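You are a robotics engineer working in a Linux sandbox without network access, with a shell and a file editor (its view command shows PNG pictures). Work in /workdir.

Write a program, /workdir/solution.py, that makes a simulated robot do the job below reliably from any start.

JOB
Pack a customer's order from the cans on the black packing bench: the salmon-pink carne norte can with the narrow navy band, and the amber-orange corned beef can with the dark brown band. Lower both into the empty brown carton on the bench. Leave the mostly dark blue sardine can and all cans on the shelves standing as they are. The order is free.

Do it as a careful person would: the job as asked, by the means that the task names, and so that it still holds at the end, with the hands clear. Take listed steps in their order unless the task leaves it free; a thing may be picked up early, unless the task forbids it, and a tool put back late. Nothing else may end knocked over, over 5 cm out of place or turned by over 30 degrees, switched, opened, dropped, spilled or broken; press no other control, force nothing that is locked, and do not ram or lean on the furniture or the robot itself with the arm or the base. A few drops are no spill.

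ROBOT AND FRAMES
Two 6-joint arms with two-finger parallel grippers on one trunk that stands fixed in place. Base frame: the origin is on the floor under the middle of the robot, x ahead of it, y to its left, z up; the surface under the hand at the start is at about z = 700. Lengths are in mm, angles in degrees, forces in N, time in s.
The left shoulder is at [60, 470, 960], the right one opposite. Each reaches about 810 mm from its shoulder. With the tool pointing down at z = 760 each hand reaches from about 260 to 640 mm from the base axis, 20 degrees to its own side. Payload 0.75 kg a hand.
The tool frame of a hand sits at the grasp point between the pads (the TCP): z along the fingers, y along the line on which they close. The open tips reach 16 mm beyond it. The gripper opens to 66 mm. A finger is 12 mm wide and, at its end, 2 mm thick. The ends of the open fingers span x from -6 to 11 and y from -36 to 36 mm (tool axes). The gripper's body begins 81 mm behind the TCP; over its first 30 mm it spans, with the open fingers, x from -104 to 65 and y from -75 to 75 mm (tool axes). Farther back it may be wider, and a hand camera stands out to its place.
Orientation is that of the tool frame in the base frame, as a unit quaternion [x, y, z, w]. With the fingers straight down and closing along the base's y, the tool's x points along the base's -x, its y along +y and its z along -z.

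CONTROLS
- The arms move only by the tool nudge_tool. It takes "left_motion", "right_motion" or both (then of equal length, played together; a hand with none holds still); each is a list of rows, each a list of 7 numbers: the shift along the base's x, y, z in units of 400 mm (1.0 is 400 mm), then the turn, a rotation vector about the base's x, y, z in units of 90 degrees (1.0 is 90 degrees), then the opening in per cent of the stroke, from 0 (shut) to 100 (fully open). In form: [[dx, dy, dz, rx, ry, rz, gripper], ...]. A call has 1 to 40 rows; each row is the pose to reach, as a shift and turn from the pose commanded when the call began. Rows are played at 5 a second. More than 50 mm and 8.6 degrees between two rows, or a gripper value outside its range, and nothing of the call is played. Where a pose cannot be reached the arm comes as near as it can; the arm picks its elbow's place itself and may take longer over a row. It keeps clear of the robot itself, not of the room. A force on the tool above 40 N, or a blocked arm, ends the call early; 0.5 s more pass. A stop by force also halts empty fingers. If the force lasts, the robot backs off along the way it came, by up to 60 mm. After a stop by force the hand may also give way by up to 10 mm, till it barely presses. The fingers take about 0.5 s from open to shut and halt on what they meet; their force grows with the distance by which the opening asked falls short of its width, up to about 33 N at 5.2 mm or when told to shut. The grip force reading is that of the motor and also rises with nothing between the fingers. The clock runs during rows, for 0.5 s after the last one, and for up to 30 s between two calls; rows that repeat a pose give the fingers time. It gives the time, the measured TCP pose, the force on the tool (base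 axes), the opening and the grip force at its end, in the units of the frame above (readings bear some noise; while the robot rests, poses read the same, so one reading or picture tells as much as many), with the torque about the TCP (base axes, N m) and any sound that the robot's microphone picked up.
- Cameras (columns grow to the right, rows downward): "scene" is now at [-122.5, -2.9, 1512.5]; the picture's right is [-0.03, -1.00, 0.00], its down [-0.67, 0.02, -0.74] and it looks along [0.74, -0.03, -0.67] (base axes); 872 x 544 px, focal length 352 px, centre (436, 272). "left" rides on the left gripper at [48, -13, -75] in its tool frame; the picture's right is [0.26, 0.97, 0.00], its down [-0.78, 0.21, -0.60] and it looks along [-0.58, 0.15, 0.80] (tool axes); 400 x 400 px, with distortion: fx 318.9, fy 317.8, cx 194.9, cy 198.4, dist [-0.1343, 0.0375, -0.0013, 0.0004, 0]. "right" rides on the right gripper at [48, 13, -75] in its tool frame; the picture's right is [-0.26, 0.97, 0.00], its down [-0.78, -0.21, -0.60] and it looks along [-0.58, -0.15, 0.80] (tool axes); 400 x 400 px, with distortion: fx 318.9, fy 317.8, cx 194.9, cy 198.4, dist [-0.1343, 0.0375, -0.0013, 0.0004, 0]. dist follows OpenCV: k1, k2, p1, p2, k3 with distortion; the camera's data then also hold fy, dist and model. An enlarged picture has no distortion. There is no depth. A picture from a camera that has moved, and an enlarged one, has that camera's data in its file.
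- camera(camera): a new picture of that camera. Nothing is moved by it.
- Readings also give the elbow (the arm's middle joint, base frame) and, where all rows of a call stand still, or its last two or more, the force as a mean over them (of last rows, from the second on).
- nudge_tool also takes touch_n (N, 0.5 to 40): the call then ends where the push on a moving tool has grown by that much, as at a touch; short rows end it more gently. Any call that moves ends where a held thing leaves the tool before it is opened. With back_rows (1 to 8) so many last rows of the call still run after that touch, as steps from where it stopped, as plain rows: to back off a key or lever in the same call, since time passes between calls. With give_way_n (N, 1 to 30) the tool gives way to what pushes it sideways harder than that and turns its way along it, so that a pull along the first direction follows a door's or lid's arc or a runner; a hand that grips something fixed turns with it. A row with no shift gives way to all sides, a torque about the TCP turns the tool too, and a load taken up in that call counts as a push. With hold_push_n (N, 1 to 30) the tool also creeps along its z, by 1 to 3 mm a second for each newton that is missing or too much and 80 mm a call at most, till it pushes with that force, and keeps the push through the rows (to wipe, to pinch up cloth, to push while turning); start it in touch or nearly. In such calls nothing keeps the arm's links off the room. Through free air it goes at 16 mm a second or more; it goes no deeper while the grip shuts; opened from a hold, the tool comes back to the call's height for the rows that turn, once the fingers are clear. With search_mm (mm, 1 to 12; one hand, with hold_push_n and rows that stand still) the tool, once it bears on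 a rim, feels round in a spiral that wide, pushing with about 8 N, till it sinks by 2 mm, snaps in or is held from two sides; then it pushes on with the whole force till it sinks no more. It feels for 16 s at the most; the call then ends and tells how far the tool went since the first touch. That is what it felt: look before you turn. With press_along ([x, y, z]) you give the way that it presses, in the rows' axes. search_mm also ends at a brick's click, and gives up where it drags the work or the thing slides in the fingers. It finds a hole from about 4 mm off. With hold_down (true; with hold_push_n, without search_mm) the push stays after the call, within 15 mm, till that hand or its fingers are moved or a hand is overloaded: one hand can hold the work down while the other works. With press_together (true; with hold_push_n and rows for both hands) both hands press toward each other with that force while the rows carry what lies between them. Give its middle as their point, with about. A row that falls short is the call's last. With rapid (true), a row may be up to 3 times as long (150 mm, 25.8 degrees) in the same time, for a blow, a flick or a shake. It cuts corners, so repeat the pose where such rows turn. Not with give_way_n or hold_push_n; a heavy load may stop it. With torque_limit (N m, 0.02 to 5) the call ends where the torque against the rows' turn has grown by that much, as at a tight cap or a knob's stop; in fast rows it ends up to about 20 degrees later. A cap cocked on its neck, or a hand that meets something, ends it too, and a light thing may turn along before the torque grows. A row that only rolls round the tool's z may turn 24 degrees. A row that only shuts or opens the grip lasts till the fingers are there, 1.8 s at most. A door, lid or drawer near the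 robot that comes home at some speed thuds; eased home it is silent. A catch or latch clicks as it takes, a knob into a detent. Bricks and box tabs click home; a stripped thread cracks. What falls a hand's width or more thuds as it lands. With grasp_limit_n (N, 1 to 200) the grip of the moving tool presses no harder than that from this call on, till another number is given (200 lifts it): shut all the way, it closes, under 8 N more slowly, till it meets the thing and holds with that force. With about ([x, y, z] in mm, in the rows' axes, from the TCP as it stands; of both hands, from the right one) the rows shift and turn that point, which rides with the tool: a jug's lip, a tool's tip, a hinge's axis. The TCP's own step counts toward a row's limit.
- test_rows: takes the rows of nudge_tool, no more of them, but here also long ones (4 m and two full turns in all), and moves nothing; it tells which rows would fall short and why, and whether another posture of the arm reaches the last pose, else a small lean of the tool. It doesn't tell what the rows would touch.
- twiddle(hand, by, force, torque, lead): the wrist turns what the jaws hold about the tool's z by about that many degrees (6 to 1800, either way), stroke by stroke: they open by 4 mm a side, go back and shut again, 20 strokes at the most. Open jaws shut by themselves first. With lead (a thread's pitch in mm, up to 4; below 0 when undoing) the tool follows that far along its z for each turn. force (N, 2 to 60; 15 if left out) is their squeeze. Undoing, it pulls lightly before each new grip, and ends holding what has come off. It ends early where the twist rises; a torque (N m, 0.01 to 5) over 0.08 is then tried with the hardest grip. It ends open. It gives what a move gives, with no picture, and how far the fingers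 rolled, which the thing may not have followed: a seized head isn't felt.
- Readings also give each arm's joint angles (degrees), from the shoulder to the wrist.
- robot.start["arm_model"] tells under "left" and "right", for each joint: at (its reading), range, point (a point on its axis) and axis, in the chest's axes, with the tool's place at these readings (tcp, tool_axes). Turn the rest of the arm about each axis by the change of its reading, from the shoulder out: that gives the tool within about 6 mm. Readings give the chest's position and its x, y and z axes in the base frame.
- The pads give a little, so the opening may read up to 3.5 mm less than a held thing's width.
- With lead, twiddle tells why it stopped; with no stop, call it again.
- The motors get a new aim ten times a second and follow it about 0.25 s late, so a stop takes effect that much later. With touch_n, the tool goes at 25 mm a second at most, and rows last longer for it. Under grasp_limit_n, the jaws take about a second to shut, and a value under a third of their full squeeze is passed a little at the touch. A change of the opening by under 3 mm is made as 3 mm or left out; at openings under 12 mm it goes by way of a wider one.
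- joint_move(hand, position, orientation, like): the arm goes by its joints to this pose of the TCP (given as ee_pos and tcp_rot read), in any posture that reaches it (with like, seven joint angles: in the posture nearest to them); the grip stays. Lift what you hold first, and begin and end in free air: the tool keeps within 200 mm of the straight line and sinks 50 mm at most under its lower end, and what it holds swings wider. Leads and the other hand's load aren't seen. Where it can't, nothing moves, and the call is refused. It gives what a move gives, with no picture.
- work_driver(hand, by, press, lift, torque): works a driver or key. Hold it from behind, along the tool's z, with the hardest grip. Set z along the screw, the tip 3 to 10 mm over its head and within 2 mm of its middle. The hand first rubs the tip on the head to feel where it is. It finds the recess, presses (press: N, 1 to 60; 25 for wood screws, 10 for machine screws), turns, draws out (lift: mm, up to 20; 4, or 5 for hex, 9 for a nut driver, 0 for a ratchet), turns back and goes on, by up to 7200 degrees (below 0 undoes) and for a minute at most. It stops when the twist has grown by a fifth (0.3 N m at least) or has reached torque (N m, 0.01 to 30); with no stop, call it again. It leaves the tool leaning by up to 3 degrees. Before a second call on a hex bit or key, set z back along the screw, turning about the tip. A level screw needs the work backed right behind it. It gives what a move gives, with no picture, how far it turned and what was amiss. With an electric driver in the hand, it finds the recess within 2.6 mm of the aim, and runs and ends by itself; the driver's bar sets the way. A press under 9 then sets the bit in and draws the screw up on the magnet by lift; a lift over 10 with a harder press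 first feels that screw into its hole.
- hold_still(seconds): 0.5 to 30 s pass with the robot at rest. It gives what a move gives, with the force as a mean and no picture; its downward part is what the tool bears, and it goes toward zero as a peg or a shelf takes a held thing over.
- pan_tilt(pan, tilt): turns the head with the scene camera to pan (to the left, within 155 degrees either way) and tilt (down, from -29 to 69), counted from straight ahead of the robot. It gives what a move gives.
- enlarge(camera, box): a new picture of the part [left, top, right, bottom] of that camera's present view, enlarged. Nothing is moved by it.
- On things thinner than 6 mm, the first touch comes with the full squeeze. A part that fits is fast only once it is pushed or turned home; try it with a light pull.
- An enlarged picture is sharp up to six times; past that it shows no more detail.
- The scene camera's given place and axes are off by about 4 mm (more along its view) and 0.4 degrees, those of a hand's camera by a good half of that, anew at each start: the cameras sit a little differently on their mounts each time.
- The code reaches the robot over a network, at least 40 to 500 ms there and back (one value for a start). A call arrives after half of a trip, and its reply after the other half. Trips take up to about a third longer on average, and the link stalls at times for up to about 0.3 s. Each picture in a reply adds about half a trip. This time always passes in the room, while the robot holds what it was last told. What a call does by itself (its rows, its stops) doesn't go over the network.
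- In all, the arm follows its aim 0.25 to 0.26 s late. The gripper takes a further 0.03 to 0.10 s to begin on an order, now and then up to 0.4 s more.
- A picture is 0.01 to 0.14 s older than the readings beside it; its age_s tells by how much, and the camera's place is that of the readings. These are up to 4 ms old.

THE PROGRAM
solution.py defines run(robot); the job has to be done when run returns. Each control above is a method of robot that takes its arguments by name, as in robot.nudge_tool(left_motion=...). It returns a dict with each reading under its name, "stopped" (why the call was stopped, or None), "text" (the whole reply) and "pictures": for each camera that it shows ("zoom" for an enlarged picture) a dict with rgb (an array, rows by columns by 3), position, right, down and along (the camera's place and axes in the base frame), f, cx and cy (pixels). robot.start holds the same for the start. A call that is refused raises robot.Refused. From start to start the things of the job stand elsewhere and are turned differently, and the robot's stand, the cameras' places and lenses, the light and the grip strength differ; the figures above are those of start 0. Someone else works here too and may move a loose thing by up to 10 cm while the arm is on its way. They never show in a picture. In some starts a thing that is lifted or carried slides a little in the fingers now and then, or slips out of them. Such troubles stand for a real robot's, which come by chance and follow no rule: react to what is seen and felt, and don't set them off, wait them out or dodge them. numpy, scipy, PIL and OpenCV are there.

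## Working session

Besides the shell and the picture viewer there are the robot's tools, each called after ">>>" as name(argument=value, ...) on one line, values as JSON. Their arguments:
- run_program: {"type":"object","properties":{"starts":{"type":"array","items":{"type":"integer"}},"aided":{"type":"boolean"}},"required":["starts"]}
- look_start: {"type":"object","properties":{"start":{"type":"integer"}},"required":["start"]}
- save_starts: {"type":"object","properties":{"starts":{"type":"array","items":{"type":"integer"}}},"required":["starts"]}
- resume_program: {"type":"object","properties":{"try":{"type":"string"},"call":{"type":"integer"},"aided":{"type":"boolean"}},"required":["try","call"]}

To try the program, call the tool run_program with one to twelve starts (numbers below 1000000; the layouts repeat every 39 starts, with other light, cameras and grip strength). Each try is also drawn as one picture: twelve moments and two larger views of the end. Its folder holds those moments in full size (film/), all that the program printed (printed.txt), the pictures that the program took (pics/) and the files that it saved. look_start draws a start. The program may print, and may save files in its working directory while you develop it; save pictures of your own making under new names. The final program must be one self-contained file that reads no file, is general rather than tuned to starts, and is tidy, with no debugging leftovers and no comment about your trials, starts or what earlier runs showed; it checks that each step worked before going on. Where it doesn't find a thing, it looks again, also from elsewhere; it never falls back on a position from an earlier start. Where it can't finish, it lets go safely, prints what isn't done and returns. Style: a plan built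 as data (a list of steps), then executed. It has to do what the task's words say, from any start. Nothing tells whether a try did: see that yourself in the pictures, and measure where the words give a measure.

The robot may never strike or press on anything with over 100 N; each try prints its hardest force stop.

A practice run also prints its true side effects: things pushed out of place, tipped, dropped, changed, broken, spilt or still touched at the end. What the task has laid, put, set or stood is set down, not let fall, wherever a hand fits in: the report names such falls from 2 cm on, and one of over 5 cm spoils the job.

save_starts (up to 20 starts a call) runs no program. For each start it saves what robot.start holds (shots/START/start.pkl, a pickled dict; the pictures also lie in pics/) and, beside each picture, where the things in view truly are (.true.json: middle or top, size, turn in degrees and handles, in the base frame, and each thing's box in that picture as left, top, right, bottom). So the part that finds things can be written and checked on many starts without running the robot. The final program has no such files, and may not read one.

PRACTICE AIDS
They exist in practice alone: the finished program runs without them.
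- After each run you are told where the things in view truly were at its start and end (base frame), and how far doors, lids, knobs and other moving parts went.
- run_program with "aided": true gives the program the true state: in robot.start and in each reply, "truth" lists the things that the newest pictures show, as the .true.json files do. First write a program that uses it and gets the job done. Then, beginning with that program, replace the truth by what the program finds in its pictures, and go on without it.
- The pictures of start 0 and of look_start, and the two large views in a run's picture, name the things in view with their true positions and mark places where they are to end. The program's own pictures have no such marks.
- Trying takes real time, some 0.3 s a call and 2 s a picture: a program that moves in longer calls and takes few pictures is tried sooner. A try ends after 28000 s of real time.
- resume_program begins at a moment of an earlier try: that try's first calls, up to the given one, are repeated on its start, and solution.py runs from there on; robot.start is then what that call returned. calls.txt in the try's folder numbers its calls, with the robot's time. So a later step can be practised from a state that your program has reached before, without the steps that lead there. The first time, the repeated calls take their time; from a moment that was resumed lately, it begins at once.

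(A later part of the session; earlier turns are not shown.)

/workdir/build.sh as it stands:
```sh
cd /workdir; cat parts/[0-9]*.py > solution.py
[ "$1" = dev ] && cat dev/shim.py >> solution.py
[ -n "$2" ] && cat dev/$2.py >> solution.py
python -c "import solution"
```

```bash
cd /workdir && cat parts/5_job*; cat dev/shim.py; cat dev/drop.py; cat dev/sumry.py
```

```text
# --------------------------------------------------------------------- the job

SURE, LIKELY = 0.4, 0.22  # scores at which a label is taken as found, or as worth a closer look
GOOD_OUTLINE, CLEAR_OUTLINE = 0.5, 0.75  # shares of a lid's outline
GOOD_CARTON = 0.7
BENCH_VIEW = grid([250, 800], [-520, 560], [BENCH_Z])
BENCH_SPOTS = grid(np.arange(200, 830, 6), np.arange(-680, 760, 6))
# What the carton hides from the head, in the carton's frame.
BLIND_SPOTS = np.array([[10.0, 240.0, 760.0], [140.0, 200.0, 760.0], [150.0, 0.0, 760.0],
                        [150.0, -190.0, 760.0], [20.0, -250.0, 760.0]])


class Job:
    """What is known of the bench, and the steps that pack a can."""

    def __init__(self, robot):
        self.robot = robot
        self.arms = {side: Arm(robot, side) for side in SHOULDERS}
        self.wide = self.tint = self.carton = self.bench = None
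        self.cans, self.last_seen, self.packed = {}, {}, set()
        self.tried_grips, self.blocked_places = [], []
        # The arm at work, its grip, the can in its tool frame, and how and where that is to be put down.
        self.arm = self.grip = self.held = self.set_down = self.place = None

    def room(self, name, flaps=True):
        return Room(self.bench, self.carton, [can for other, can in self.cans.items() if other != name], flaps)

    def places(self, room, can):
        """Where a can may go next. One that lies has to be stood up on the bench first."""
        places = bench_places(self.bench, self.carton, can.centre)
        if can.standing:
            places = np.r_[carton_places(self.carton), places]
        for place in self.blocked_places:
            places[:, 3] += np.maximum(40.0 - np.linalg.norm(places[:, :2] - place[:2], axis=1), 0.0)
        return places[room.distance(places[:, :3] + CAN_HEIGHT / 2 * UP) >= AMPLE]

    def take(self, arm):
        if self.arm and self.arm is not arm:
            self.arm.park()
        arm.forget_calibration()
        self.arm = arm

    def park(self):
        for arm in self.arms.values():
            arm.park()

    def move_carton(self, carton):
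        """Take a new place for the carton, and for what stands in it."""
        for name in self.packed:
            inside = about_up(-self.carton.yaw).apply(self.cans[name].centre - [*self.carton.middle, 0.0])
            self.cans[name].centre = carton.place(inside)
        self.carton = carton

    # Looking.

    def head_view(self, points):
        """An enlarged picture of the head camera that shows the given points."""
        pixels = self.wide.project(points)
        low, high = np.maximum(pixels.min(0), 0), np.minimum(pixels.max(0), self.wide.size)
        reply = self.robot.enlarge(camera="scene", box=[int(value) for value in (*low, *high)])
        return View(reply["pictures"]["zoom"], self.tint)

    def close_up(self, point):
        return self.head_view(point + grid([-70, 70], [-120, 120], [-70, 70]))

    def hand_view(self, name, point):
        """A picture of a point from above, by the nearest hand."""
        arm = min(self.arms.values(), key=lambda arm: np.linalg.norm(arm.shoulder - point))
        self.take(arm)
        arm.reach(*arm.swing(plan_look(self.room(name), arm.shoulder, point)), tolerance=40.0)
        return arm.view()

    def on_bench(self, spots):
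        return spots[self.bench.free[BenchMap.index(spots)] & (self.carton.depth(spots) < -20.0)]

    def by_label(self, view, name, spots, close_up):
        """The can at the spots that has the named label, or None. A clear outline adds to its score."""
        best = None
        for guess in find_cans(view, name, self.carton, self.on_bench(spots)):
            if guess.score < LIKELY / 2 or (best and best.score > SURE):
                break
            closer = self.close_up(guess.centre) if close_up else view
            for can in find_cans(closer, name, self.carton, spots_round(guess.centre, 24))[:1]:
                traced = trace(closer, can, reach=20.0)
                if traced.score > GOOD_OUTLINE:
                    can = replace(traced, score=can.score + 0.2)
                if can.score > (best.score if best else LIKELY):
                    best = can
        return best

    def by_lid(self, view, name, spots):
        """A can at the spots whose silver lid shows clearly and is that of no other can, or None."""
        others = [can.centre for other, can in self.cans.items() if other != name]
        for can in find_lids(view, self.on_bench(spots)):
            if can.score > CLEAR_OUTLINE and all(np.linalg.norm(can.centre - centre) > 45.0 for centre in others):
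                return can
        return None

    def measure(self, name, reach, depth, tilt=6.0, outline=GOOD_OUTLINE):
        """The can on the bench as the hand camera shows it, no more than reach from where it was."""
        view, can = self.arm.view(), self.cans[name]
        seen = fit_lid(view, can, reach, depth, tilt) if can.standing else fit_side(view, can, 1.5 * reach)
        if seen.score < outline or np.linalg.norm(seen.centre - can.centre) > reach + 2.0 * depth:
            raise Setback("it is no longer where it was")
        return seen

    def sight_held(self, name):
        """Correct the arm's readings by where the head camera shows the held can."""
        believed = self.arm.pose.from_tool(self.held)
        seen = follow_can(self.close_up(believed.centre), name, self.carton, believed)
        if seen.score > LIKELY / 2:
            self.arm.calibrate(believed, seen, tilt_doubt=30.0)

    def check_hold(self):
        """Make sure that the can is still in the fingers and, where its lid shows, measure how it sits there."""
        arm = self.arm
        arm.check_load()
        if (EYE - self.held.lid) @ self.held.axis < 10.0:
            return
        view, can = arm.view(), arm.pose.from_tool(self.held)
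        for slide in (0.0, 16.0):
            seen = fit_lid(view, replace(can, centre=can.centre - slide * can.axis), reach=8.0)
            if seen.score > CLEAR_OUTLINE:
                self.held = arm.pose.into_tool(seen)
                return

    # The steps that fetch a can.

    def survey(self, name):
        """Find the carton, the cans and the other goods with the head camera."""
        self.park()
        self.robot.pan_tilt(pan=0, tilt=48)
        self.wide = View(self.robot.camera(camera="scene")["pictures"]["scene"])
        self.tint = bench_tint(self.wide)
        view = self.head_view(BENCH_VIEW)
        rough = find_carton(view)
        self.tint = card_tint(view, rough)
        view.balance(self.tint)
        carton = find_carton(view, rough)
        if carton.score < GOOD_CARTON:
            raise Setback("the carton is not in sight")
        self.move_carton(carton)
        self.bench = BenchMap(view, carton)
        for other in sorted(LABELS.keys() - self.packed):
            self.cans.pop(other, None)
            can = self.by_label(view, other, BENCH_SPOTS, close_up=True)
            if can:
                self.cans[other], self.last_seen[other] = can, can.centre

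    def search(self, name):
        """Where the label has not shown well, look for the lid with the head, then for either with a hand."""
        if name in self.cans and self.cans[name].score > SURE:
            return
        points = list(self.carton.place(BLIND_SPOTS))
        if name in self.last_seen:
            points.sort(key=lambda point: np.linalg.norm(point - self.last_seen[name]))
        if name in self.cans:
            points.insert(0, self.cans.pop(name).lid)
        can = self.by_lid(self.head_view(BENCH_VIEW), name, BENCH_SPOTS)
        while can is None:
            if not points:
                raise Setback("it is not in sight")
            point = points.pop(0)
            view, spots = self.hand_view(name, point), spots_round(point, 132.0)
            can = self.by_label(view, name, spots, close_up=False)
            if can is None or can.score < SURE:
                can = self.by_lid(view, name, spots)
        # The head knows better where things are, if it sees enough of them.
        self.park()
        seen = trace(self.close_up(can.centre), can, reach=30.0)
        self.cans[name] = seen if seen.score > GOOD_OUTLINE else can

    def choose_grip(self, name):
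        """Pick an arm and a grip, unlike those that have failed on the can in this very place."""
        can = self.cans[name]
        failed = [rotation for centre, rotation in self.tried_grips if np.linalg.norm(centre - can.centre) < 15.0]
        places = self.places(self.room(name), can)
        # The carton's flaps give way, so the hand may brush one if there is no other way to the can.
        for flaps in (True, False):
            room = self.room(name, flaps)
            grips = {side: plan_grip(room, shoulder, places, can, failed) for side, shoulder in SHOULDERS.items()}
            best = cheapest(grips.values())
            if best and best.clearance > 0.0:
                break
        else:
            raise Setback("no hand can get round it")
        self.take(next(self.arms[side] for side, grip in grips.items() if grip is best))
        self.grip = best.pose
        self.tried_grips.append((can.centre, best.pose.rotation))

    def take_aim(self, name):
        """Look along the grip from above everything, to learn from the lid how far off the arm is in this posture."""
        arm, can = self.arm, self.cans[name]
        if can.standing:
            behind = (PASS_Z - 15.0 - self.grip.position[2]) / self.grip.rotation.apply(UP)[2]
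            aim = overhead(arm.shoulder, self.grip.backed([30.0, 0.0, behind]), PASS_Z - 15.0)
            arm.reach(*arm.swing(aim), tolerance=12.0)
            arm.calibrate(self.measure(name, reach=40.0, depth=10.0), can, tilt_doubt=3.0)

    def line_up(self, name):
        """Bring the open fingers just over the can."""
        arm, can = self.arm, self.cans[name]
        # A little to the camera's side, so that the whole lid is in its picture.
        ready = self.grip.backed([8.0, 0.0, 0.0])
        ready = ready.shifted((can.centre[2] + can.half_height + 37.0 - ready.position[2]) * way_up(self.grip, can))
        arm.reach(*arm.swing(overhead(arm.shoulder, ready, PASS_Z - 20.0)))
        if arm.sink(ready, step=30.0) > 15.0:
            raise Setback("something is in the way of the hand")
        for look in range(5):
            seen = self.measure(name, reach=20.0, depth=8.0)
            arm.calibrate(seen, can, tilt_doubt=0.8 if can.standing else 1.5)
            if look and np.linalg.norm(seen.lid - can.lid) < 3.0:
                return
            arm.reach(ready, tolerance=3.0, pace=0.7)
        raise Setback("the fingers do not line up with it")

    def grasp(self, name):
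        arm, can = self.arm, self.cans[name]
        arm.sink(self.grip, step=13.0, way=way_up(self.grip, can))
        self.measure(name, reach=8.0, depth=6.0, tilt=2.0, outline=GOOD_OUTLINE / 2)
        least_depth = min(GRIP_DEPTHS) - 3.0 if can.standing else CAN_RADIUS - 4.0
        if can.centre[2] + can.half_height - arm.pose.backed(PINCH).position[2] < least_depth:
            raise Setback("something is in the way of the fingers")
        arm.set_fingers(SHUT)
        if abs(arm.read("gripper_width") - 2 * CAN_RADIUS) > 7.0:
            raise Setback("the fingers have not closed on it")
        self.held = in_fingers(arm.pose, can)
        self.check_hold()
        self.tried_grips.clear()

    # The steps that deliver it.

    def lift(self, name):
        """Lift the can over the carton's rim or, if it is only to be turned, clear of the bench."""
        arm = self.arm
        if self.cans[name].standing:
            arm.rise(CARRY_Z)
        else:
            arm.travel(draw_clear(self.room(name), arm.pose, self.held), pace=0.4)
            arm.rise(self.grip.position[2] + 70.0)
        self.check_hold()

    def carry(self, name):
        """Choose where the can is to go, and take it there."""
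        arm, room = self.arm, self.room(name)
        choice = plan_set_down(room, arm.shoulder, self.places(room, self.cans[name]), self.grip.rotation, self.held)
        if choice is None:
            raise Setback("there is no place for it within reach")
        self.set_down, self.place = choice.pose, choice.pose.from_tool(self.held)
        if self.carton.holds(self.place):
            hover, height = self.set_down.shifted(-25.0 * level(self.carton.yaw)), CARRY_Z
        else:
            hover = self.set_down
            height = max(passing_height(room, arm.pose, hover, self.held), arm.pose.position[2])
        arm.reach(overhead(arm.shoulder, arm.pose, height), tolerance=15.0, pace=0.6)
        arm.reach(overhead(arm.shoulder, hover, height), tolerance=10.0, pace=0.7)
        self.check_hold()

    def enter(self, name):
        """See that the carton is still in its place, and bring the can in through its opening."""
        if not self.carton.holds(self.place):
            return
        carton = find_carton(self.head_view(BENCH_VIEW), self.carton)
        if carton.score > GOOD_CARTON and np.abs(carton.place(CARTON_WALLS) - self.carton.place(CARTON_WALLS)).max() > 8.0:
            self.move_carton(carton)
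            raise Setback("the carton has been moved")
        self.sight_held(name)
        entry = self.set_down.shifted(100.0 * UP)
        self.arm.reach(entry.shifted(35.0 * UP - 25.0 * level(self.carton.yaw)), entry, tolerance=5.0, pace=0.5)
        self.check_hold()
        self.sight_held(name)

    def lower(self, name):
        """Lower the can until the ground bears it."""
        arm = self.arm
        arm.touch_down(self.set_down.shifted((self.place.centre - self.set_down.from_tool(self.held).centre) * UP))
        self.check_hold()
        # The can may have slid down in the fingers unseen, so some margin is needed.
        if arm.pose.from_tool(self.held).centre[2] > self.place.centre[2] + 28.0:
            self.blocked_places.append(self.place.centre)
            raise Setback("something is in its way down")

    def release(self, name):
        """Open the fingers, and take the hand out of the way."""
        arm = self.arm
        centre = np.r_[arm.pose.from_tool(self.held).centre[:2], self.place.centre[2]]
        self.cans[name], self.last_seen[name], self.held = replace(self.place, centre=centre), centre, None
        arm.set_fingers(OPEN, ease=6.0)
        arm.reach(arm.pose.shifted(45.0 * UP), tolerance=15.0, pace=0.4)
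        arm.park()

    def inspect(self, name):
        """See that the can stands in the carton: with the head camera or, failing that, from above."""
        self.packed.discard(name)
        can = self.cans.get(name)
        if can is None or not self.carton.holds(can):
            raise Setback("it is still on the bench")
        seen = fit_lid(self.close_up(can.centre), can)
        if seen.score > CLEAR_OUTLINE:
            self.cans[name] = replace(can, centre=np.r_[seen.lid[:2], can.centre[2]])
        else:
            seen = fit_lid(self.hand_view(name, can.lid), can, reach=40.0)
            self.arm.park()
            if seen.score < GOOD_OUTLINE:
                raise Setback("it does not stand where it was put")
        self.packed.add(name)

    # When a step has failed.

    @property
    def carrying(self):
        return self.held is not None and self.arm.holding

    def let_go(self):
        """Put a can that is still held back where it came from, and take the open hand out of the way."""
        arm = self.arm
        if self.carrying:
            arm.rise(CARRY_Z)
            arm.travel(overhead(arm.shoulder, self.grip, CARRY_Z), pace=0.7)
            arm.touch_down(self.grip)
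        self.held = None
        if arm:
            arm.set_fingers(OPEN)
            arm.park()


# -------------------------------------------------------------------- the plan

FETCH = (Job.survey, Job.search, Job.choose_grip, Job.take_aim, Job.line_up, Job.grasp)
DELIVER = (Job.lift, Job.carry, Job.enter, Job.lower, Job.release, Job.inspect)
ATTEMPTS = 10  # for each can


def build_plan():
    """Pack one can after the other, and see at the end that the earlier ones still stand in the carton."""
    return ([(step, name) for name in ORDER for step in FETCH + DELIVER]
            + [(Job.inspect, name) for name in ORDER[:-1]])


def mend_plan(plan, job, name, attempts_left):
    """The rest of the plan after a setback, with the can's steps taken anew as long as attempts are left."""
    if attempts_left > 0 and job.carrying:
        steps = DELIVER
    else:
        job.let_go()
        steps = FETCH + DELIVER if attempts_left > 0 else ()
    return [(step, name) for step in steps] + list(itertools.dropwhile(lambda entry: entry[1] == name, plan))


def run(robot):
    job, plan = Job(robot), build_plan()
    attempts_left = dict.fromkeys(ORDER, ATTEMPTS)
    while plan:
        step, name = plan.pop(0)
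        try:
            step(job, name)
        except (Setback, robot.Refused) as setback:
            print(f"The {name}: {setback}.")
            attempts_left[name] -= 1
            plan = mend_plan(plan, job, name, attempts_left[name])
    for name in ORDER:
        print(f"The {name} stands in the carton." if name in job.packed else f"NOT DONE: the {name} is not packed.")


# ---- development tracer (not part of the final program)
import pickle as _pk, time as _time, traceback as _tb
np.set_printoptions(suppress=True, linewidth=220, precision=1)
import builtins as _bi
_TR = open("trace.txt", "w")
def print(*a, **k):
    _bi.print(*a, file=_TR, flush=True)
    if not str(a[0]).startswith((" ", "end")) and not _ST.get("quiet"): _bi.print(*a)
_LOG = []; _ST = {"step": "", "clock": 0.0}
def _d(p):
    M = p.rotation.as_matrix()
    return "%s az%.0f l%.0f r%.0f" % (p.position.round(), heading_of(np.cross(M[:, 1], UP)), np.degrees(np.arctan2(-M[2, 0], -M[2, 2])), np.degrees(np.arcsin(M[2, 1])))
class _Rec:
    def __init__(s, r): s._r = r; s.start = r.start; s.Refused = r.Refused
    def __getattr__(s, n):
        f = getattr(s._r, n)
        def g(**k):
            r = f(**k); _ST["clock"] = r.get("clock", _ST["clock"])
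            if r.get("truth"): _ST["truth"] = r["truth"]
            _LOG.append((_ST["step"], n, k, r)); return r
        return g
def _wrap(cls, name, after):
    f = getattr(cls, name)
    def g(*a, **k):
        r = f(*a, **k); after(r, *a, **k); return r
    g.__name__ = name; setattr(cls, name, g)
def _gwrap(name, after):
    f = globals()[name]
    def g(*a, **k):
        r = f(*a, **k); after(r, *a, **k); return r
    globals()[name] = g
def _trav(r, a, *goals, **k):
    if goals: print("   t%.1f go %s err %s F %s w %.1f/%.0f %s %s" % (_ST["clock"], _d(goals[-1]), a.pose.position - goals[-1].position, np.array(a.read("ft_force")), a.read("gripper_width"), a.read("gripper_force"), k.get("touch_n", ""), (r or "")[:70]))
_wrap(Arm, "travel", _trav)
_wrap(Arm, "set_fingers", lambda r, a, o, **k: print("   fingers", o, "w %.1f/%.0f" % (a.read("gripper_width"), a.read("gripper_force")), _d(a.pose), np.array(a.read("ft_force")), r or ""))
_wrap(Arm, "calibrate", lambda r, a, *x, **k: print("   calib twist", a.twist.as_rotvec(degrees=True), "shift", a.shift, "tcp", a.pose.position - a.reading.position))
def _fl(r, v, c, *a, **k):
    print("   lid score %.2f d %s tilt %s" % (r.score, r.lid - c.lid, np.degrees(r.axis[:2] - c.axis[:2]))); _LOG.append((_ST["step"], "fit", None, (v.position, v.axes, c.centre, c.axis, r.centre, r.axis, r.score)))
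_gwrap("fit_lid", _fl)
def _fc(r, v, n, c, can, **k):
    print("   follow score %.2f d %s dhead %.0f" % (r.score, r.centre - can.centre, (heading_of(r.axis) - heading_of(can.axis) + 180) % 360 - 180)); _LOG.append((_ST["step"], "follow", None, (v.position, v.axes, can.centre, can.axis, r.centre, r.axis, r.score)))
_gwrap("follow_can", _fc)
def _fs(r, v, c, *a, **k):
    print("   side score %.2f d %s dhead %.0f tilt %.1f" % (r.score, r.centre - c.centre, (heading_of(r.axis) - heading_of(c.axis) + 180) % 360 - 180, np.degrees(r.axis[2]))); _LOG.append((_ST["step"], "follow", None, (v.position, v.axes, c.centre, c.axis, r.centre, r.axis, r.score)))
_gwrap("fit_side", _fs)
_gwrap("plan_grip", lambda r, *a, **k: r and print("   grip", r and "%s clr %.0f cost %.0f" % (_d(r.pose), r.clearance, r.cost)))
_gwrap("plan_set_down", lambda r, room, sh, pl, rot, held, turn=5: turn == 5 and print("   setdown", r and "%s clr %.0f cost %.0f rel %s" % (_d(r.pose), r.clearance, r.cost, r.pose.from_tool(held).centre[:2] - _ST["job"].carton.middle)))
def _steps(L):
    out = []
    for f in L:
        def g(job, name, f=f):
            _ST["step"] = f.__name__ + " " + name; _ST["job"] = job; _bi.print("%s t%.0f" % (_ST["step"], _ST["clock"]), file=_TR)
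            try: f(job, name)
            except Setback as e: _ST.setdefault('notes', []).append('%s: %s' % (_ST['step'][:14], e)); raise
            if f.__name__ in ("survey", "release", "search"): print("   carton", job.carton.middle, "%.1f %.2f" % (job.carton.yaw, job.carton.score), {n[:5]: "%s%s %.2f" % (c.centre, "" if c.standing else " lying %.0f" % heading_of(c.axis), c.score) for n, c in job.cans.items()})
        out.append(g)
    return tuple(out)
FETCH = _steps(FETCH); DELIVER = _steps(DELIVER)
_run = run
def run(robot):
    try: _run(_Rec(robot))
    finally:
        print("end t%.0f" % _ST["clock"]); _pk.dump(_LOG, open("log.pkl", "wb"))


# ---- development only: topple each can once at its first lift
_rng = np.random.default_rng(); _dropped = set()
def _toppling(step):
    def g(job, name):
        if name not in _dropped and job.cans[name].standing:
            _dropped.add(name); arm = job.arm; room = job.room(name)
            arm.travel(arm.pose.shifted(70 * UP), pace=0.6)
            p = arm.pose; held = job.held; goal = p
            for _ in range(3000):
                R = about_up(_rng.uniform(-100, 100)) * p.rotation * Rotation.from_euler("y", _rng.choice([-1, 1]) * _rng.uniform(52, 70), degrees=True)
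                c = np.r_[p.from_tool(held).centre[:2] + _rng.uniform(-70, 70, 2), 790.0]
                cand = Pose(c - R.apply(held.centre), R)
                if strain(arm.shoulder, cand.position[None], R.as_matrix()[None])[0] > 45 or not job.bench.inner[BenchMap.index(c)]: continue
                pts = cand.position + R.apply(np.r_[HAND_POINTS, held.points()])
                if room.distance(pts).min() > 12 and pts[:, 2].min() > 725 and passing_height(room, p, cand, held) < 880: goal = cand; break
            h = max(passing_height(room, p, goal, held), p.position[2])
            arm.travel(Pose(np.r_[p.position[:2], h], p.rotation), Pose(np.r_[goal.position[:2], h], goal.rotation), goal, pace=0.7)
            arm.set_fingers(OPEN); job.robot.hold_still(seconds=2)
            raise Setback("toppled for practice")
        step(job, name)
    return g
DELIVER = (_toppling(DELIVER[0]),) + DELIVER[1:]
import sys,re
for d in sys.argv[1:]:
    print('==',d); out=[]; cur=''; st=nm=''
    for l in open(f'/workdir/runs/{d}/trace.txt'):
        m=re.match(r'([a-z_]+) (carne|corned)',l)
        if m: st,nm=m.groups()
        if l.startswith('   carton') and st=='survey':
            out.append(cur); c=[float(x) for x in re.match(r'\s+carton \[(.*?)\]',l).group(1).split()]
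            m=re.search(nm[:5]+r"': '\[(.*?)\](.*?)'",l); cur=' '+nm[:4]+(' rel(%.0f,%.0f)%s'%(float(m.group(1).split()[0])-c[0],float(m.group(1).split()[1])-c[1],m.group(2)) if m else ' -')
        if l.startswith('   carton') and st=='search':
            m2=re.search(nm[:5]+r"': '\[(.*?)\](.*?)'",l)
            s=' rel(%.0f,%.0f)%s'%(float(m2.group(1).split()[0])-c[0],float(m2.group(1).split()[1])-c[1],m2.group(2))
            if s not in cur: cur+=' search'+s
        if l.startswith('   grip ['): cur+=' |'+l.split(']')[1].rstrip()
        if l.startswith('   setdown ['): cur+=' >>'+re.sub(r'cost.*rel','',l.split(']',1)[1].rstrip())
        if l.startswith('The') and 'stands in the carton' not in l: cur+=' !%s:%s'%(st,l.split(':')[1].rstrip()[:26])
    out.append(cur); last=None;n=0
    for o in out[1:]:
        if o!=last: print(o)
        last=o
```

```bash
cd /workdir && sh build.sh dev && echo ok
```

```text
ok
```

>>> run_program(starts=[2], aided=true)

```text
start 2: the program ran to its end; ended at 176 s after 108 calls; force stops 0; side effects: none; picture: runs/016_start2/film.png
truly, at the start (base frame, mm): carne norte can middle [525.0, 224.0, 744.0], turned -93.0 degrees; can carton top [436.0, -26.0, 704.0], turned -90.0 degrees; corned beef can middle [637.0, -336.0, 744.0], turned -92.0 degrees; can carton front flap middle [317.0, -34.0, 833.0], turned to 252.0 degrees (shut 0.0, open 130.0); can carton right flap middle [440.0, -217.0, 838.0], turned to 232.0 degrees (shut 0.0, open 130.0); can carton left flap middle [411.0, 162.0, 833.0], turned to 245.0 degrees (shut 0.0, open 130.0); can carton back flap middle [524.0, -6.0, 835.0], turned to 245.0 degrees (shut 0.0, open 130.0); can carton middle [414.0, -40.0, 786.0], turned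 -90.0 degrees
truly, at the end (base frame, mm): carne norte can middle [434.0, 32.0, 748.0], turned -43.0 degrees; can carton top [437.0, -26.0, 704.0], turned -90.0 degrees; corned beef can middle [444.0, -84.0, 748.0], turned -87.0 degrees
truly, parts that move: can carton front flap turns from 0 (shut) to 130 (open) degrees: 252 at the start, 252 to 252 on the way, 252 at the end; can carton right flap turns from 0 (shut) to 130 (open) degrees: 232 at the start, 232 to 232 on the way, 232 at the end; can carton left flap turns from 0 (shut) to 130 (open) degrees: 245 at the start, 245 to 245 on the way, 245 at the end; can carton back flap turns from 0 (shut) to 130 (open) degrees: 245 at the start, 245 to 245 on the way, 245 at the end; snack carton front flap turns from 0 (shut) to 130 (open) degrees: 250 at the start, 250 to 250 on the way, 250 at the end; snack carton left flap turns from 0 (shut) to 130 (open) degrees: 250 at the start, 250 to 250 on the way, 250 at the end; snack carton right flap turns from 0 (shut) to 130 (open) degrees: 184 at the start, 184 to 184 on the way, 184 at the end
The carne norte can stands in the carton.
The corned beef can stands in the carton.
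```

View /workdir/runs/016_start2/film.png

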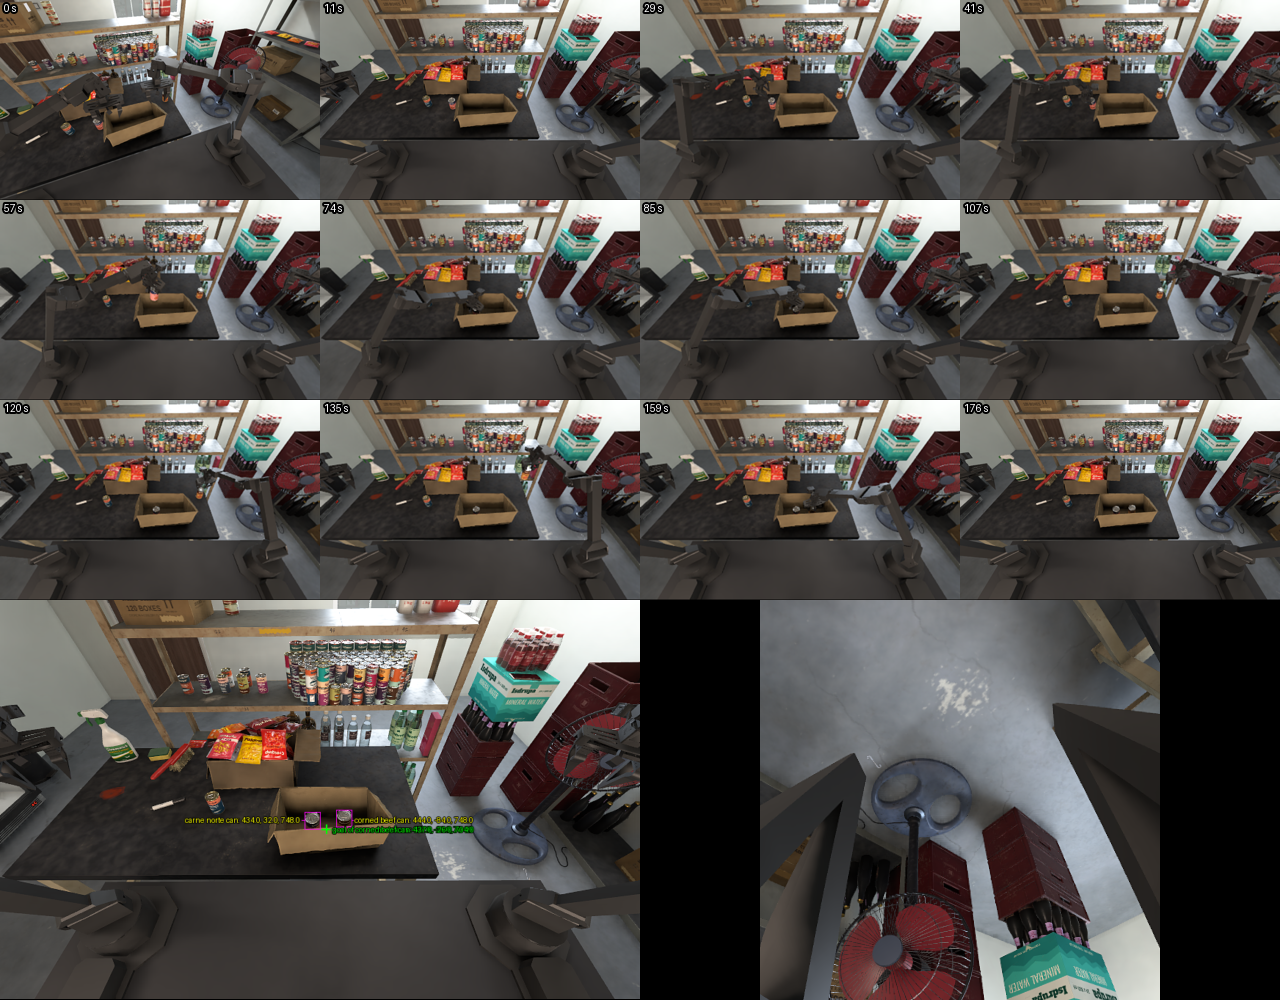

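```bash
cd /workdir && python dev/sumry.py 016_start2
```

```text
== 016_start2
 carn rel(85,251) 0.83 | az-90 l20 r0 clr 27 cost 23 >> az-40 l17 r-1 clr 16  [-3.5 60. ]
 corn rel(202,-312) 0.81 | az15 l15 r-0 clr 32 cost 19 >> az20 l13 r1 clr 16  [  7.5 -60.1]
```

>>> run_program(starts=[39,40,42,43,44,45,46,47,48,49,50,51])

```text
start 39: the program ran to its end; ended at 223 s after 161 calls; force stops 0; side effects: none; picture: runs/017_start39/film.png
truly, at the start (base frame, mm): carne norte can middle [550.0, 268.0, 744.0], turned 37.0 degrees; can carton top [436.0, -27.0, 704.0], turned -90.0 degrees; corned beef can middle [510.0, -379.0, 744.0], turned -7.0 degrees; can carton left flap middle [411.0, 162.0, 833.0], turned to 245.0 degrees (shut 0.0, open 130.0); can carton front flap middle [317.0, -35.0, 833.0], turned to 252.0 degrees (shut 0.0, open 130.0); can carton back flap middle [524.0, -6.0, 835.0], turned to 245.0 degrees (shut 0.0, open 130.0); can carton right flap middle [440.0, -218.0, 838.0], turned to 232.0 degrees (shut 0.0, open 130.0); can carton middle [414.0, -40.0, 786.0], turned -90.0 degrees
truly, at the end (base frame, mm): carne norte can middle [438.0, 26.0, 748.0], turned 128.0 degrees; can carton top [437.0, -27.0, 704.0], turned -90.0 degrees; corned beef can middle [442.0, -91.0, 748.0], turned 34.0 degrees
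truly, parts that move: can carton left flap turns from 0 (shut) to 130 (open) degrees: 245 at the start, 245 to 245 on the way, 245 at the end; can carton front flap turns from 0 (shut) to 130 (open) degrees: 252 at the start, 252 to 252 on the way, 252 at the end; can carton back flap turns from 0 (shut) to 130 (open) degrees: 245 at the start, 245 to 245 on the way, 245 at the end; can carton right flap turns from 0 (shut) to 130 (open) degrees: 232 at the start, 232 to 232 on the way, 232 at the end; snack carton front flap turns from 0 (shut) to 130 (open) degrees: 250 at the start, 250 to 250 on the way, 250 at the end; snack carton right flap turns from 0 (shut) to 130 (open) degrees: 184 at the start, 184 to 184 on the way, 184 at the end; snack carton left flap turns from 0 (shut) to 130 (open) degrees: 250 at the start, 250 to 250 on the way, 250 at the end
The carne norte can: it is no longer where it was.
The carne norte can: it has slipped out of the fingers.
The carne norte can stands in the carton.
The corned beef can stands in the carton.

start 40: the program ran to its end; ended at 168 s after 112 calls; force stops 0; side effects: none; picture: runs/017_start40/film.png
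truly, at the start (base frame, mm): carne norte can middle [618.0, 235.0, 744.0], turned -118.0 degrees; can carton top [486.0, 24.0, 704.0], turned -90.0 degrees; corned beef can middle [580.0, -245.0, 744.0], turned -80.0 degrees; can carton right flap middle [490.0, -167.0, 838.0], turned to 232.0 degrees (shut 0.0, open 130.0); can carton front flap middle [367.0, 16.0, 833.0], turned to 252.0 degrees (shut 0.0, open 130.0); can carton left flap middle [461.0, 212.0, 833.0], turned to 245.0 degrees (shut 0.0, open 130.0); can carton middle [464.0, 10.0, 786.0], turned -90.0 degrees; can carton back flap middle [574.0, 44.0, 835.0], turned to 245.0 degrees (shut 0.0, open 130.0)
truly, at the end (base frame, mm): carne norte can middle [513.0, 82.0, 748.0], turned -30.0 degrees; can carton top [487.0, 24.0, 704.0], turned -90.0 degrees; corned beef can middle [515.0, -40.0, 748.0], turned -140.0 degrees
truly, parts that move: can carton right flap turns from 0 (shut) to 130 (open) degrees: 232 at the start, 232 to 232 on the way, 232 at the end; can carton front flap turns from 0 (shut) to 130 (open) degrees: 252 at the start, 252 to 252 on the way, 252 at the end; can carton left flap turns from 0 (shut) to 130 (open) degrees: 245 at the start, 245 to 245 on the way, 245 at the end; can carton back flap turns from 0 (shut) to 130 (open) degrees: 245 at the start, 245 to 245 on the way, 245 at the end; snack carton front flap turns from 0 (shut) to 130 (open) degrees: 250 at the start, 250 to 250 on the way, 250 at the end; snack carton right flap turns from 0 (shut) to 130 (open) degrees: 184 at the start, 184 to 184 on the way, 184 at the end
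The carne norte can stands in the carton.
The corned beef can stands in the carton.

start 42: the program ran to its end; ended at 156 s after 108 calls; force stops 0; side effects: none; picture: runs/017_start42/film.png
truly, at the start (base frame, mm): carne norte can middle [633.0, 283.0, 744.0], turned 124.0 degrees; can carton top [486.0, -77.0, 704.0], turned -90.0 degrees; corned beef can middle [648.0, -320.0, 744.0], turned 38.0 degrees; can carton front flap middle [367.0, -85.0, 833.0], turned to 252.0 degrees (shut 0.0, open 130.0); can carton right flap middle [490.0, -268.0, 838.0], turned to 232.0 degrees (shut 0.0, open 130.0); can carton back flap middle [574.0, -56.0, 835.0], turned to 245.0 degrees (shut 0.0, open 130.0); can carton middle [464.0, -90.0, 786.0], turned -90.0 degrees; can carton left flap middle [461.0, 112.0, 833.0], turned to 245.0 degrees (shut 0.0, open 130.0)
truly, at the end (base frame, mm): carne norte can middle [479.0, -22.0, 748.0], turned 44.0 degrees; corned beef can middle [505.0, -133.0, 748.0], turned 45.0 degrees
truly, parts that move: can carton front flap turns from 0 (shut) to 130 (open) degrees: 252 at the start, 252 to 252 on the way, 252 at the end; can carton right flap turns from 0 (shut) to 130 (open) degrees: 232 at the start, 232 to 232 on the way, 232 at the end; can carton back flap turns from 0 (shut) to 130 (open) degrees: 245 at the start, 245 to 245 on the way, 245 at the end; can carton left flap turns from 0 (shut) to 130 (open) degrees: 245 at the start, 245 to 245 on the way, 245 at the end; snack carton front flap turns from 0 (shut) to 130 (open) degrees: 250 at the start, 250 to 250 on the way, 250 at the end; snack carton left flap turns from 0 (shut) to 130 (open) degrees: 250 at the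 start, 250 to 250 on the way, 250 at the end; snack carton right flap turns from 0 (shut) to 130 (open) degrees: 184 at the start, 184 to 184 on the way, 184 at the end
The carne norte can stands in the carton.
The corned beef can stands in the carton.

start 43: the program ran to its end; ended at 138 s after 107 calls; force stops 0; side effects: none; picture: runs/017_start43/film.png
truly, at the start (base frame, mm): carne norte can middle [517.0, 317.0, 744.0], turned 32.0 degrees; can carton top [436.0, -27.0, 704.0], turned -90.0 degrees; corned beef can middle [629.0, -335.0, 744.0], turned 100.0 degrees; can carton front flap middle [317.0, -35.0, 833.0], turned to 252.0 degrees (shut 0.0, open 130.0); can carton left flap middle [411.0, 162.0, 833.0], turned to 245.0 degrees (shut 0.0, open 130.0); can carton right flap middle [440.0, -218.0, 838.0], turned to 232.0 degrees (shut 0.0, open 130.0); can carton back flap middle [524.0, -6.0, 835.0], turned to 245.0 degrees (shut 0.0, open 130.0); can carton middle [414.0, -40.0, 786.0], turned -90.0 degrees
truly, at the end (base frame, mm): carne norte can middle [453.0, 33.0, 748.0], turned -5.0 degrees; corned beef can middle [456.0, -86.0, 748.0], turned 109.0 degrees
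truly, parts that move: can carton front flap turns from 0 (shut) to 130 (open) degrees: 252 at the start, 252 to 252 on the way, 252 at the end; can carton left flap turns from 0 (shut) to 130 (open) degrees: 245 at the start, 245 to 245 on the way, 245 at the end; can carton right flap turns from 0 (shut) to 130 (open) degrees: 232 at the start, 232 to 232 on the way, 232 at the end; can carton back flap turns from 0 (shut) to 130 (open) degrees: 245 at the start, 245 to 245 on the way, 245 at the end; snack carton front flap turns from 0 (shut) to 130 (open) degrees: 250 at the start, 250 to 250 on the way, 250 at the end; snack carton left flap turns from 0 (shut) to 130 (open) degrees: 250 at the start, 250 to 250 on the way, 250 at the end; snack carton right flap turns from 0 (shut) to 130 (open) degrees: 184 at the start, 184 to 184 on the way, 184 at the end
The carne norte can stands in the carton.
The corned beef can stands in the carton.

start 44: the program ran to its end; ended at 140 s after 110 calls; force stops 0; side effects: none; picture: runs/017_start44/film.png
truly, at the start (base frame, mm): carne norte can middle [616.0, 224.0, 744.0], turned 14.0 degrees; can carton top [436.0, -26.0, 704.0], turned -90.0 degrees; corned beef can middle [652.0, -340.0, 744.0], turned -179.0 degrees; can carton right flap middle [440.0, -217.0, 838.0], turned to 232.0 degrees (shut 0.0, open 130.0); can carton front flap middle [317.0, -34.0, 833.0], turned to 252.0 degrees (shut 0.0, open 130.0); can carton back flap middle [524.0, -6.0, 835.0], turned to 245.0 degrees (shut 0.0, open 130.0); can carton middle [414.0, -40.0, 786.0], turned -90.0 degrees; marker pen middle [580.0, 650.0, 709.0], turned -65.0 degrees; can carton left flap middle [411.0,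 162.0, 833.0], turned to 245.0 degrees (shut 0.0, open 130.0)
truly, at the end (base frame, mm): carne norte can middle [436.0, 34.0, 748.0], turned -23.0 degrees; can carton top [437.0, -26.0, 704.0], turned -90.0 degrees; corned beef can middle [459.0, -84.0, 748.0], turned 155.0 degrees
truly, parts that move: can carton right flap turns from 0 (shut) to 130 (open) degrees: 232 at the start, 232 to 232 on the way, 232 at the end; can carton front flap turns from 0 (shut) to 130 (open) degrees: 252 at the start, 252 to 252 on the way, 252 at the end; can carton back flap turns from 0 (shut) to 130 (open) degrees: 245 at the start, 245 to 245 on the way, 245 at the end; can carton left flap turns from 0 (shut) to 130 (open) degrees: 245 at the start, 245 to 245 on the way, 245 at the end; snack carton front flap turns from 0 (shut) to 130 (open) degrees: 250 at the start, 250 to 250 on the way, 250 at the end; snack carton right flap turns from 0 (shut) to 130 (open) degrees: 184 at the start, 184 to 184 on the way, 184 at the end
The carne norte can stands in the carton.
The corned beef can stands in the carton.

start 45: the program ran to its end; ended at 200 s after 125 calls; force stops 0; side effects: none; picture: runs/017_start45/film.png
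truly, at the start (base frame, mm): carne norte can middle [538.0, 215.0, 744.0], turned 168.0 degrees; can carton top [386.0, -27.0, 704.0], turned -90.0 degrees; corned beef can middle [534.0, -288.0, 744.0], turned -87.0 degrees; can carton right flap middle [390.0, -218.0, 838.0], turned to 232.0 degrees (shut 0.0, open 130.0); can carton left flap middle [361.0, 162.0, 833.0], turned to 245.0 degrees (shut 0.0, open 130.0); can carton front flap middle [267.0, -35.0, 833.0], turned to 252.0 degrees (shut 0.0, open 130.0); can carton back flap middle [474.0, -6.0, 835.0], turned to 245.0 degrees (shut 0.0, open 130.0); can carton middle [364.0, -40.0, 786.0], turned -90.0 degrees
truly, at the end (base frame, mm): carne norte can middle [406.0, 31.0, 748.0], turned -151.0 degrees; can carton top [387.0, -27.0, 704.0], turned -90.0 degrees; corned beef can middle [376.0, -84.0, 748.0], turned -94.0 degrees
truly, parts that move: can carton right flap turns from 0 (shut) to 130 (open) degrees: 232 at the start, 232 to 232 on the way, 232 at the end; can carton left flap turns from 0 (shut) to 130 (open) degrees: 245 at the start, 245 to 245 on the way, 245 at the end; can carton front flap turns from 0 (shut) to 130 (open) degrees: 252 at the start, 252 to 252 on the way, 252 at the end; can carton back flap turns from 0 (shut) to 130 (open) degrees: 245 at the start, 245 to 245.1 on the way, 245.1 at the end; snack carton front flap turns from 0 (shut) to 130 (open) degrees: 250 at the start, 250 to 250 on the way, 250 at the end; snack carton right flap turns from 0 (shut) to 130 (open) degrees: 184 at the start, 184 to 184 on the way, 184 at the end
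The corned beef can: it is no longer where it was.
The carne norte can stands in the carton.
The corned beef can stands in the carton.

start 46: the program ran to its end; ended at 169 s after 132 calls; force stops 0; side effects: none; picture: runs/017_start46/film.png
truly, at the start (base frame, mm): carne norte can middle [492.0, 318.0, 744.0], turned -45.0 degrees; can carton top [386.0, -27.0, 704.0], turned -90.0 degrees; corned beef can middle [570.0, -363.0, 744.0], turned -42.0 degrees; can carton right flap middle [390.0, -218.0, 838.0], turned to 232.0 degrees (shut 0.0, open 130.0); can carton left flap middle [361.0, 162.0, 833.0], turned to 245.0 degrees (shut 0.0, open 130.0); can carton front flap middle [267.0, -35.0, 833.0], turned to 252.0 degrees (shut 0.0, open 130.0); can carton back flap middle [474.0, -6.0, 835.0], turned to 245.0 degrees (shut 0.0, open 130.0); can carton middle [364.0, -40.0, 786.0], turned -90.0 degrees
truly, at the end (base frame, mm): carne norte can middle [371.0, 29.0, 748.0], turned -115.0 degrees; corned beef can middle [404.0, -86.0, 748.0], turned -40.0 degrees
truly, parts that move: can carton right flap turns from 0 (shut) to 130 (open) degrees: 232 at the start, 232 to 232 on the way, 232 at the end; can carton left flap turns from 0 (shut) to 130 (open) degrees: 245 at the start, 245 to 245 on the way, 245 at the end; can carton front flap turns from 0 (shut) to 130 (open) degrees: 252 at the start, 252 to 252 on the way, 252 at the end; can carton back flap turns from 0 (shut) to 130 (open) degrees: 245 at the start, 245 to 245 on the way, 245 at the end; snack carton front flap turns from 0 (shut) to 130 (open) degrees: 250 at the start, 250 to 250 on the way, 250 at the end; snack carton left flap turns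 from 0 (shut) to 130 (open) degrees: 250 at the start, 250 to 250 on the way, 250 at the end; snack carton right flap turns from 0 (shut) to 130 (open) degrees: 184 at the start, 184 to 184 on the way, 184 at the end
The carne norte can: it is no longer where it was.
The carne norte can stands in the carton.
The corned beef can stands in the carton.

start 47: the program ran to its end; ended at 179 s after 108 calls; force stops 0; side effects: none; picture: runs/017_start47/film.png
truly, at the start (base frame, mm): carne norte can middle [633.0, 309.0, 744.0], turned 140.0 degrees; corned beef can middle [644.0, -322.0, 744.0], turned 29.0 degrees; can carton front flap middle [367.0, -35.0, 833.0], turned to 252.0 degrees (shut 0.0, open 130.0); can carton right flap middle [490.0, -218.0, 838.0], turned to 232.0 degrees (shut 0.0, open 130.0); can carton middle [464.0, -40.0, 786.0], turned -90.0 degrees; can carton back flap middle [574.0, -6.0, 835.0], turned to 245.0 degrees (shut 0.0, open 130.0); can carton left flap middle [461.0, 162.0, 833.0], turned to 245.0 degrees (shut 0.0, open 130.0)
truly, at the end (base frame, mm): carne norte can middle [490.0, 28.0, 748.0], turned 112.0 degrees; can carton top [487.0, -27.0, 704.0], turned -90.0 degrees; corned beef can middle [502.0, -88.0, 748.0], turned 14.0 degrees
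truly, parts that move: can carton front flap turns from 0 (shut) to 130 (open) degrees: 252 at the start, 252 to 252 on the way, 252 at the end; can carton right flap turns from 0 (shut) to 130 (open) degrees: 232 at the start, 232 to 232 on the way, 232 at the end; can carton back flap turns from 0 (shut) to 130 (open) degrees: 245 at the start, 245 to 245 on the way, 245 at the end; can carton left flap turns from 0 (shut) to 130 (open) degrees: 245 at the start, 245 to 245 on the way, 245 at the end; snack carton front flap turns from 0 (shut) to 130 (open) degrees: 250 at the start, 250 to 250 on the way, 250 at the end; snack carton left flap turns from 0 (shut) to 130 (open) degrees: 250 at the start, 250 to 250 on the way, 250 at the end; snack carton right flap turns from 0 (shut) to 130 (open) degrees: 184 at the start, 184 to 184 on the way, 184 at the end
The carne norte can stands in the carton.
The corned beef can stands in the carton.

start 48: the program ran to its end; ended at 178 s after 122 calls; force stops 0; side effects: none; picture: runs/017_start48/film.png
truly, at the start (base frame, mm): carne norte can middle [521.0, 307.0, 744.0], turned 85.0 degrees; can carton top [436.0, 24.0, 704.0], turned -90.0 degrees; corned beef can middle [592.0, -305.0, 744.0], turned -114.0 degrees; can carton front flap middle [317.0, 16.0, 833.0], turned to 252.0 degrees (shut 0.0, open 130.0); can carton right flap middle [440.0, -167.0, 838.0], turned to 232.0 degrees (shut 0.0, open 130.0); can carton left flap middle [411.0, 212.0, 833.0], turned to 245.0 degrees (shut 0.0, open 130.0); can carton back flap middle [524.0, 44.0, 835.0], turned to 245.0 degrees (shut 0.0, open 130.0); can carton middle [414.0, 10.0, 786.0], turned -90.0 degrees
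truly, at the end (base frame, mm): carne norte can middle [441.0, 80.0, 748.0], turned 118.0 degrees; can carton top [437.0, 24.0, 704.0], turned -90.0 degrees; corned beef can middle [452.0, -39.0, 748.0], turned -118.0 degrees
truly, parts that move: can carton front flap turns from 0 (shut) to 130 (open) degrees: 252 at the start, 252 to 252 on the way, 252 at the end; can carton right flap turns from 0 (shut) to 130 (open) degrees: 232 at the start, 232 to 232 on the way, 232 at the end; can carton left flap turns from 0 (shut) to 130 (open) degrees: 245 at the start, 245 to 245 on the way, 245 at the end; can carton back flap turns from 0 (shut) to 130 (open) degrees: 245 at the start, 245 to 245 on the way, 245 at the end; snack carton front flap turns from 0 (shut) to 130 (open) degrees: 250 at the start, 250 to 250 on the way, 250 at the end; snack carton right flap turns from 0 (shut) to 130 (open) degrees: 184 at the start, 184 to 184 on the way, 184 at the end
The corned beef can: it is no longer where it was.
The carne norte can stands in the carton.
The corned beef can stands in the carton.

start 49: the program ran to its end; ended at 180 s after 111 calls; force stops 0; side effects: none; picture: runs/017_start49/film.png
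truly, at the start (base frame, mm): carne norte can middle [469.0, 322.0, 744.0], turned -95.0 degrees; can carton top [386.0, -26.0, 704.0], turned -90.0 degrees; corned beef can middle [553.0, -277.0, 744.0], turned -76.0 degrees; can carton left flap middle [361.0, 162.0, 833.0], turned to 245.0 degrees (shut 0.0, open 130.0); can carton front flap middle [267.0, -34.0, 833.0], turned to 252.0 degrees (shut 0.0, open 130.0); can carton right flap middle [390.0, -217.0, 838.0], turned to 232.0 degrees (shut 0.0, open 130.0); can carton back flap middle [474.0, -6.0, 835.0], turned to 245.0 degrees (shut 0.0, open 130.0); can carton middle [364.0, -40.0, 786.0], turned -90.0 degrees
truly, at the end (base frame, mm): carne norte can middle [387.0, 33.0, 748.0], turned -156.0 degrees; can carton top [387.0, -26.0, 704.0], turned -90.0 degrees; corned beef can middle [391.0, -89.0, 748.0], turned -80.0 degrees
truly, parts that move: can carton left flap turns from 0 (shut) to 130 (open) degrees: 245 at the start, 245 to 245 on the way, 245 at the end; can carton front flap turns from 0 (shut) to 130 (open) degrees: 252 at the start, 252 to 252 on the way, 252 at the end; can carton right flap turns from 0 (shut) to 130 (open) degrees: 232 at the start, 232 to 232 on the way, 232 at the end; can carton back flap turns from 0 (shut) to 130 (open) degrees: 245 at the start, 245 to 245 on the way, 245 at the end; snack carton front flap turns from 0 (shut) to 130 (open) degrees: 250 at the start, 250 to 250 on the way, 250 at the end; snack carton left flap turns from 0 (shut) to 130 (open) degrees: 250 at the start, 250 to 250 on the way, 250 at the end; snack carton right flap turns from 0 (shut) to 130 (open) degrees: 184 at the start, 184 to 184 on the way, 184 at the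 end
The carne norte can stands in the carton.
The corned beef can stands in the carton.

start 50: the program ran to its end; ended at 150 s after 111 calls; force stops 0; side effects: none; picture: runs/017_start50/film.png
truly, at the start (base frame, mm): carne norte can middle [547.0, 136.0, 744.0], turned 49.0 degrees; can carton top [386.0, -76.0, 704.0], turned -90.0 degrees; corned beef can middle [477.0, -420.0, 744.0], turned 24.0 degrees; can carton right flap middle [390.0, -267.0, 838.0], turned to 232.0 degrees (shut 0.0, open 130.0); can carton front flap middle [267.0, -84.0, 833.0], turned to 252.0 degrees (shut 0.0, open 130.0); marker pen middle [530.0, 600.0, 709.0], turned -65.0 degrees; can carton back flap middle [474.0, -56.0, 835.0], turned to 245.0 degrees (shut 0.0, open 130.0); tomato sardine can middle [500.0, 380.0, 744.0], turned -90.0 degrees; can carton middle [364.0, -90.0, 786.0], turned -90.0 degrees
truly, at the end (base frame, mm): carne norte can middle [415.0, -2.0, 748.0], turned 119.0 degrees; corned beef can middle [399.0, -134.0, 748.0], turned -30.0 degrees
truly, parts that move: can carton right flap turns from 0 (shut) to 130 (open) degrees: 232 at the start, 232 to 232 on the way, 232 at the end; can carton front flap turns from 0 (shut) to 130 (open) degrees: 252 at the start, 252 to 252 on the way, 252 at the end; can carton back flap turns from 0 (shut) to 130 (open) degrees: 245 at the start, 245 to 245 on the way, 245 at the end; snack carton front flap turns from 0 (shut) to 130 (open) degrees: 250 at the start, 250 to 250 on the way, 250 at the end; can carton left flap turns from 0 (shut) to 130 (open) degrees: 245 at the start, 245 to 245 on the way, 245 at the end; snack carton right flap turns from 0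 (shut) to 130 (open) degrees: 184 at the start, 184 to 184 on the way, 184 at the end
The carne norte can stands in the carton.
The corned beef can stands in the carton.

start 51: the program ran to its end; ended at 184 s after 109 calls; force stops 0; side effects: none; picture: runs/017_start51/film.png
truly, at the start (base frame, mm): carne norte can middle [588.0, 324.0, 744.0], turned 118.0 degrees; corned beef can middle [566.0, -278.0, 744.0], turned 180.0 degrees; can carton front flap middle [367.0, -34.0, 833.0], turned to 252.0 degrees (shut 0.0, open 130.0); can carton right flap middle [490.0, -217.0, 838.0], turned to 232.0 degrees (shut 0.0, open 130.0); can carton middle [464.0, -40.0, 786.0], turned -90.0 degrees; can carton back flap middle [574.0, -6.0, 835.0], turned to 245.0 degrees (shut 0.0, open 130.0); can carton left flap middle [461.0, 162.0, 833.0], turned to 245.0 degrees (shut 0.0, open 130.0)
truly, at the end (base frame, mm): carne norte can middle [489.0, 29.0, 748.0], turned 62.0 degrees; can carton top [487.0, -27.0, 704.0], turned -90.0 degrees; corned beef can middle [515.0, -88.0, 748.0], turned 93.0 degrees
truly, parts that move: can carton front flap turns from 0 (shut) to 130 (open) degrees: 252 at the start, 252 to 252.1 on the way, 252.1 at the end; can carton right flap turns from 0 (shut) to 130 (open) degrees: 232 at the start, 232 to 232 on the way, 232 at the end; can carton back flap turns from 0 (shut) to 130 (open) degrees: 245 at the start, 245 to 245.1 on the way, 245.1 at the end; can carton left flap turns from 0 (shut) to 130 (open) degrees: 245 at the start, 245 to 245 on the way, 245 at the end; snack carton front flap turns from 0 (shut) to 130 (open) degrees: 250 at the start, 250 to 250 on the way,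 250 at the end; snack carton left flap turns from 0 (shut) to 130 (open) degrees: 250 at the start, 250 to 250 on the way, 250 at the end; snack carton right flap turns from 0 (shut) to 130 (open) degrees: 184 at the start, 184 to 184 on the way, 184 at the end
The carne norte can stands in the carton.
The corned beef can stands in the carton.
```

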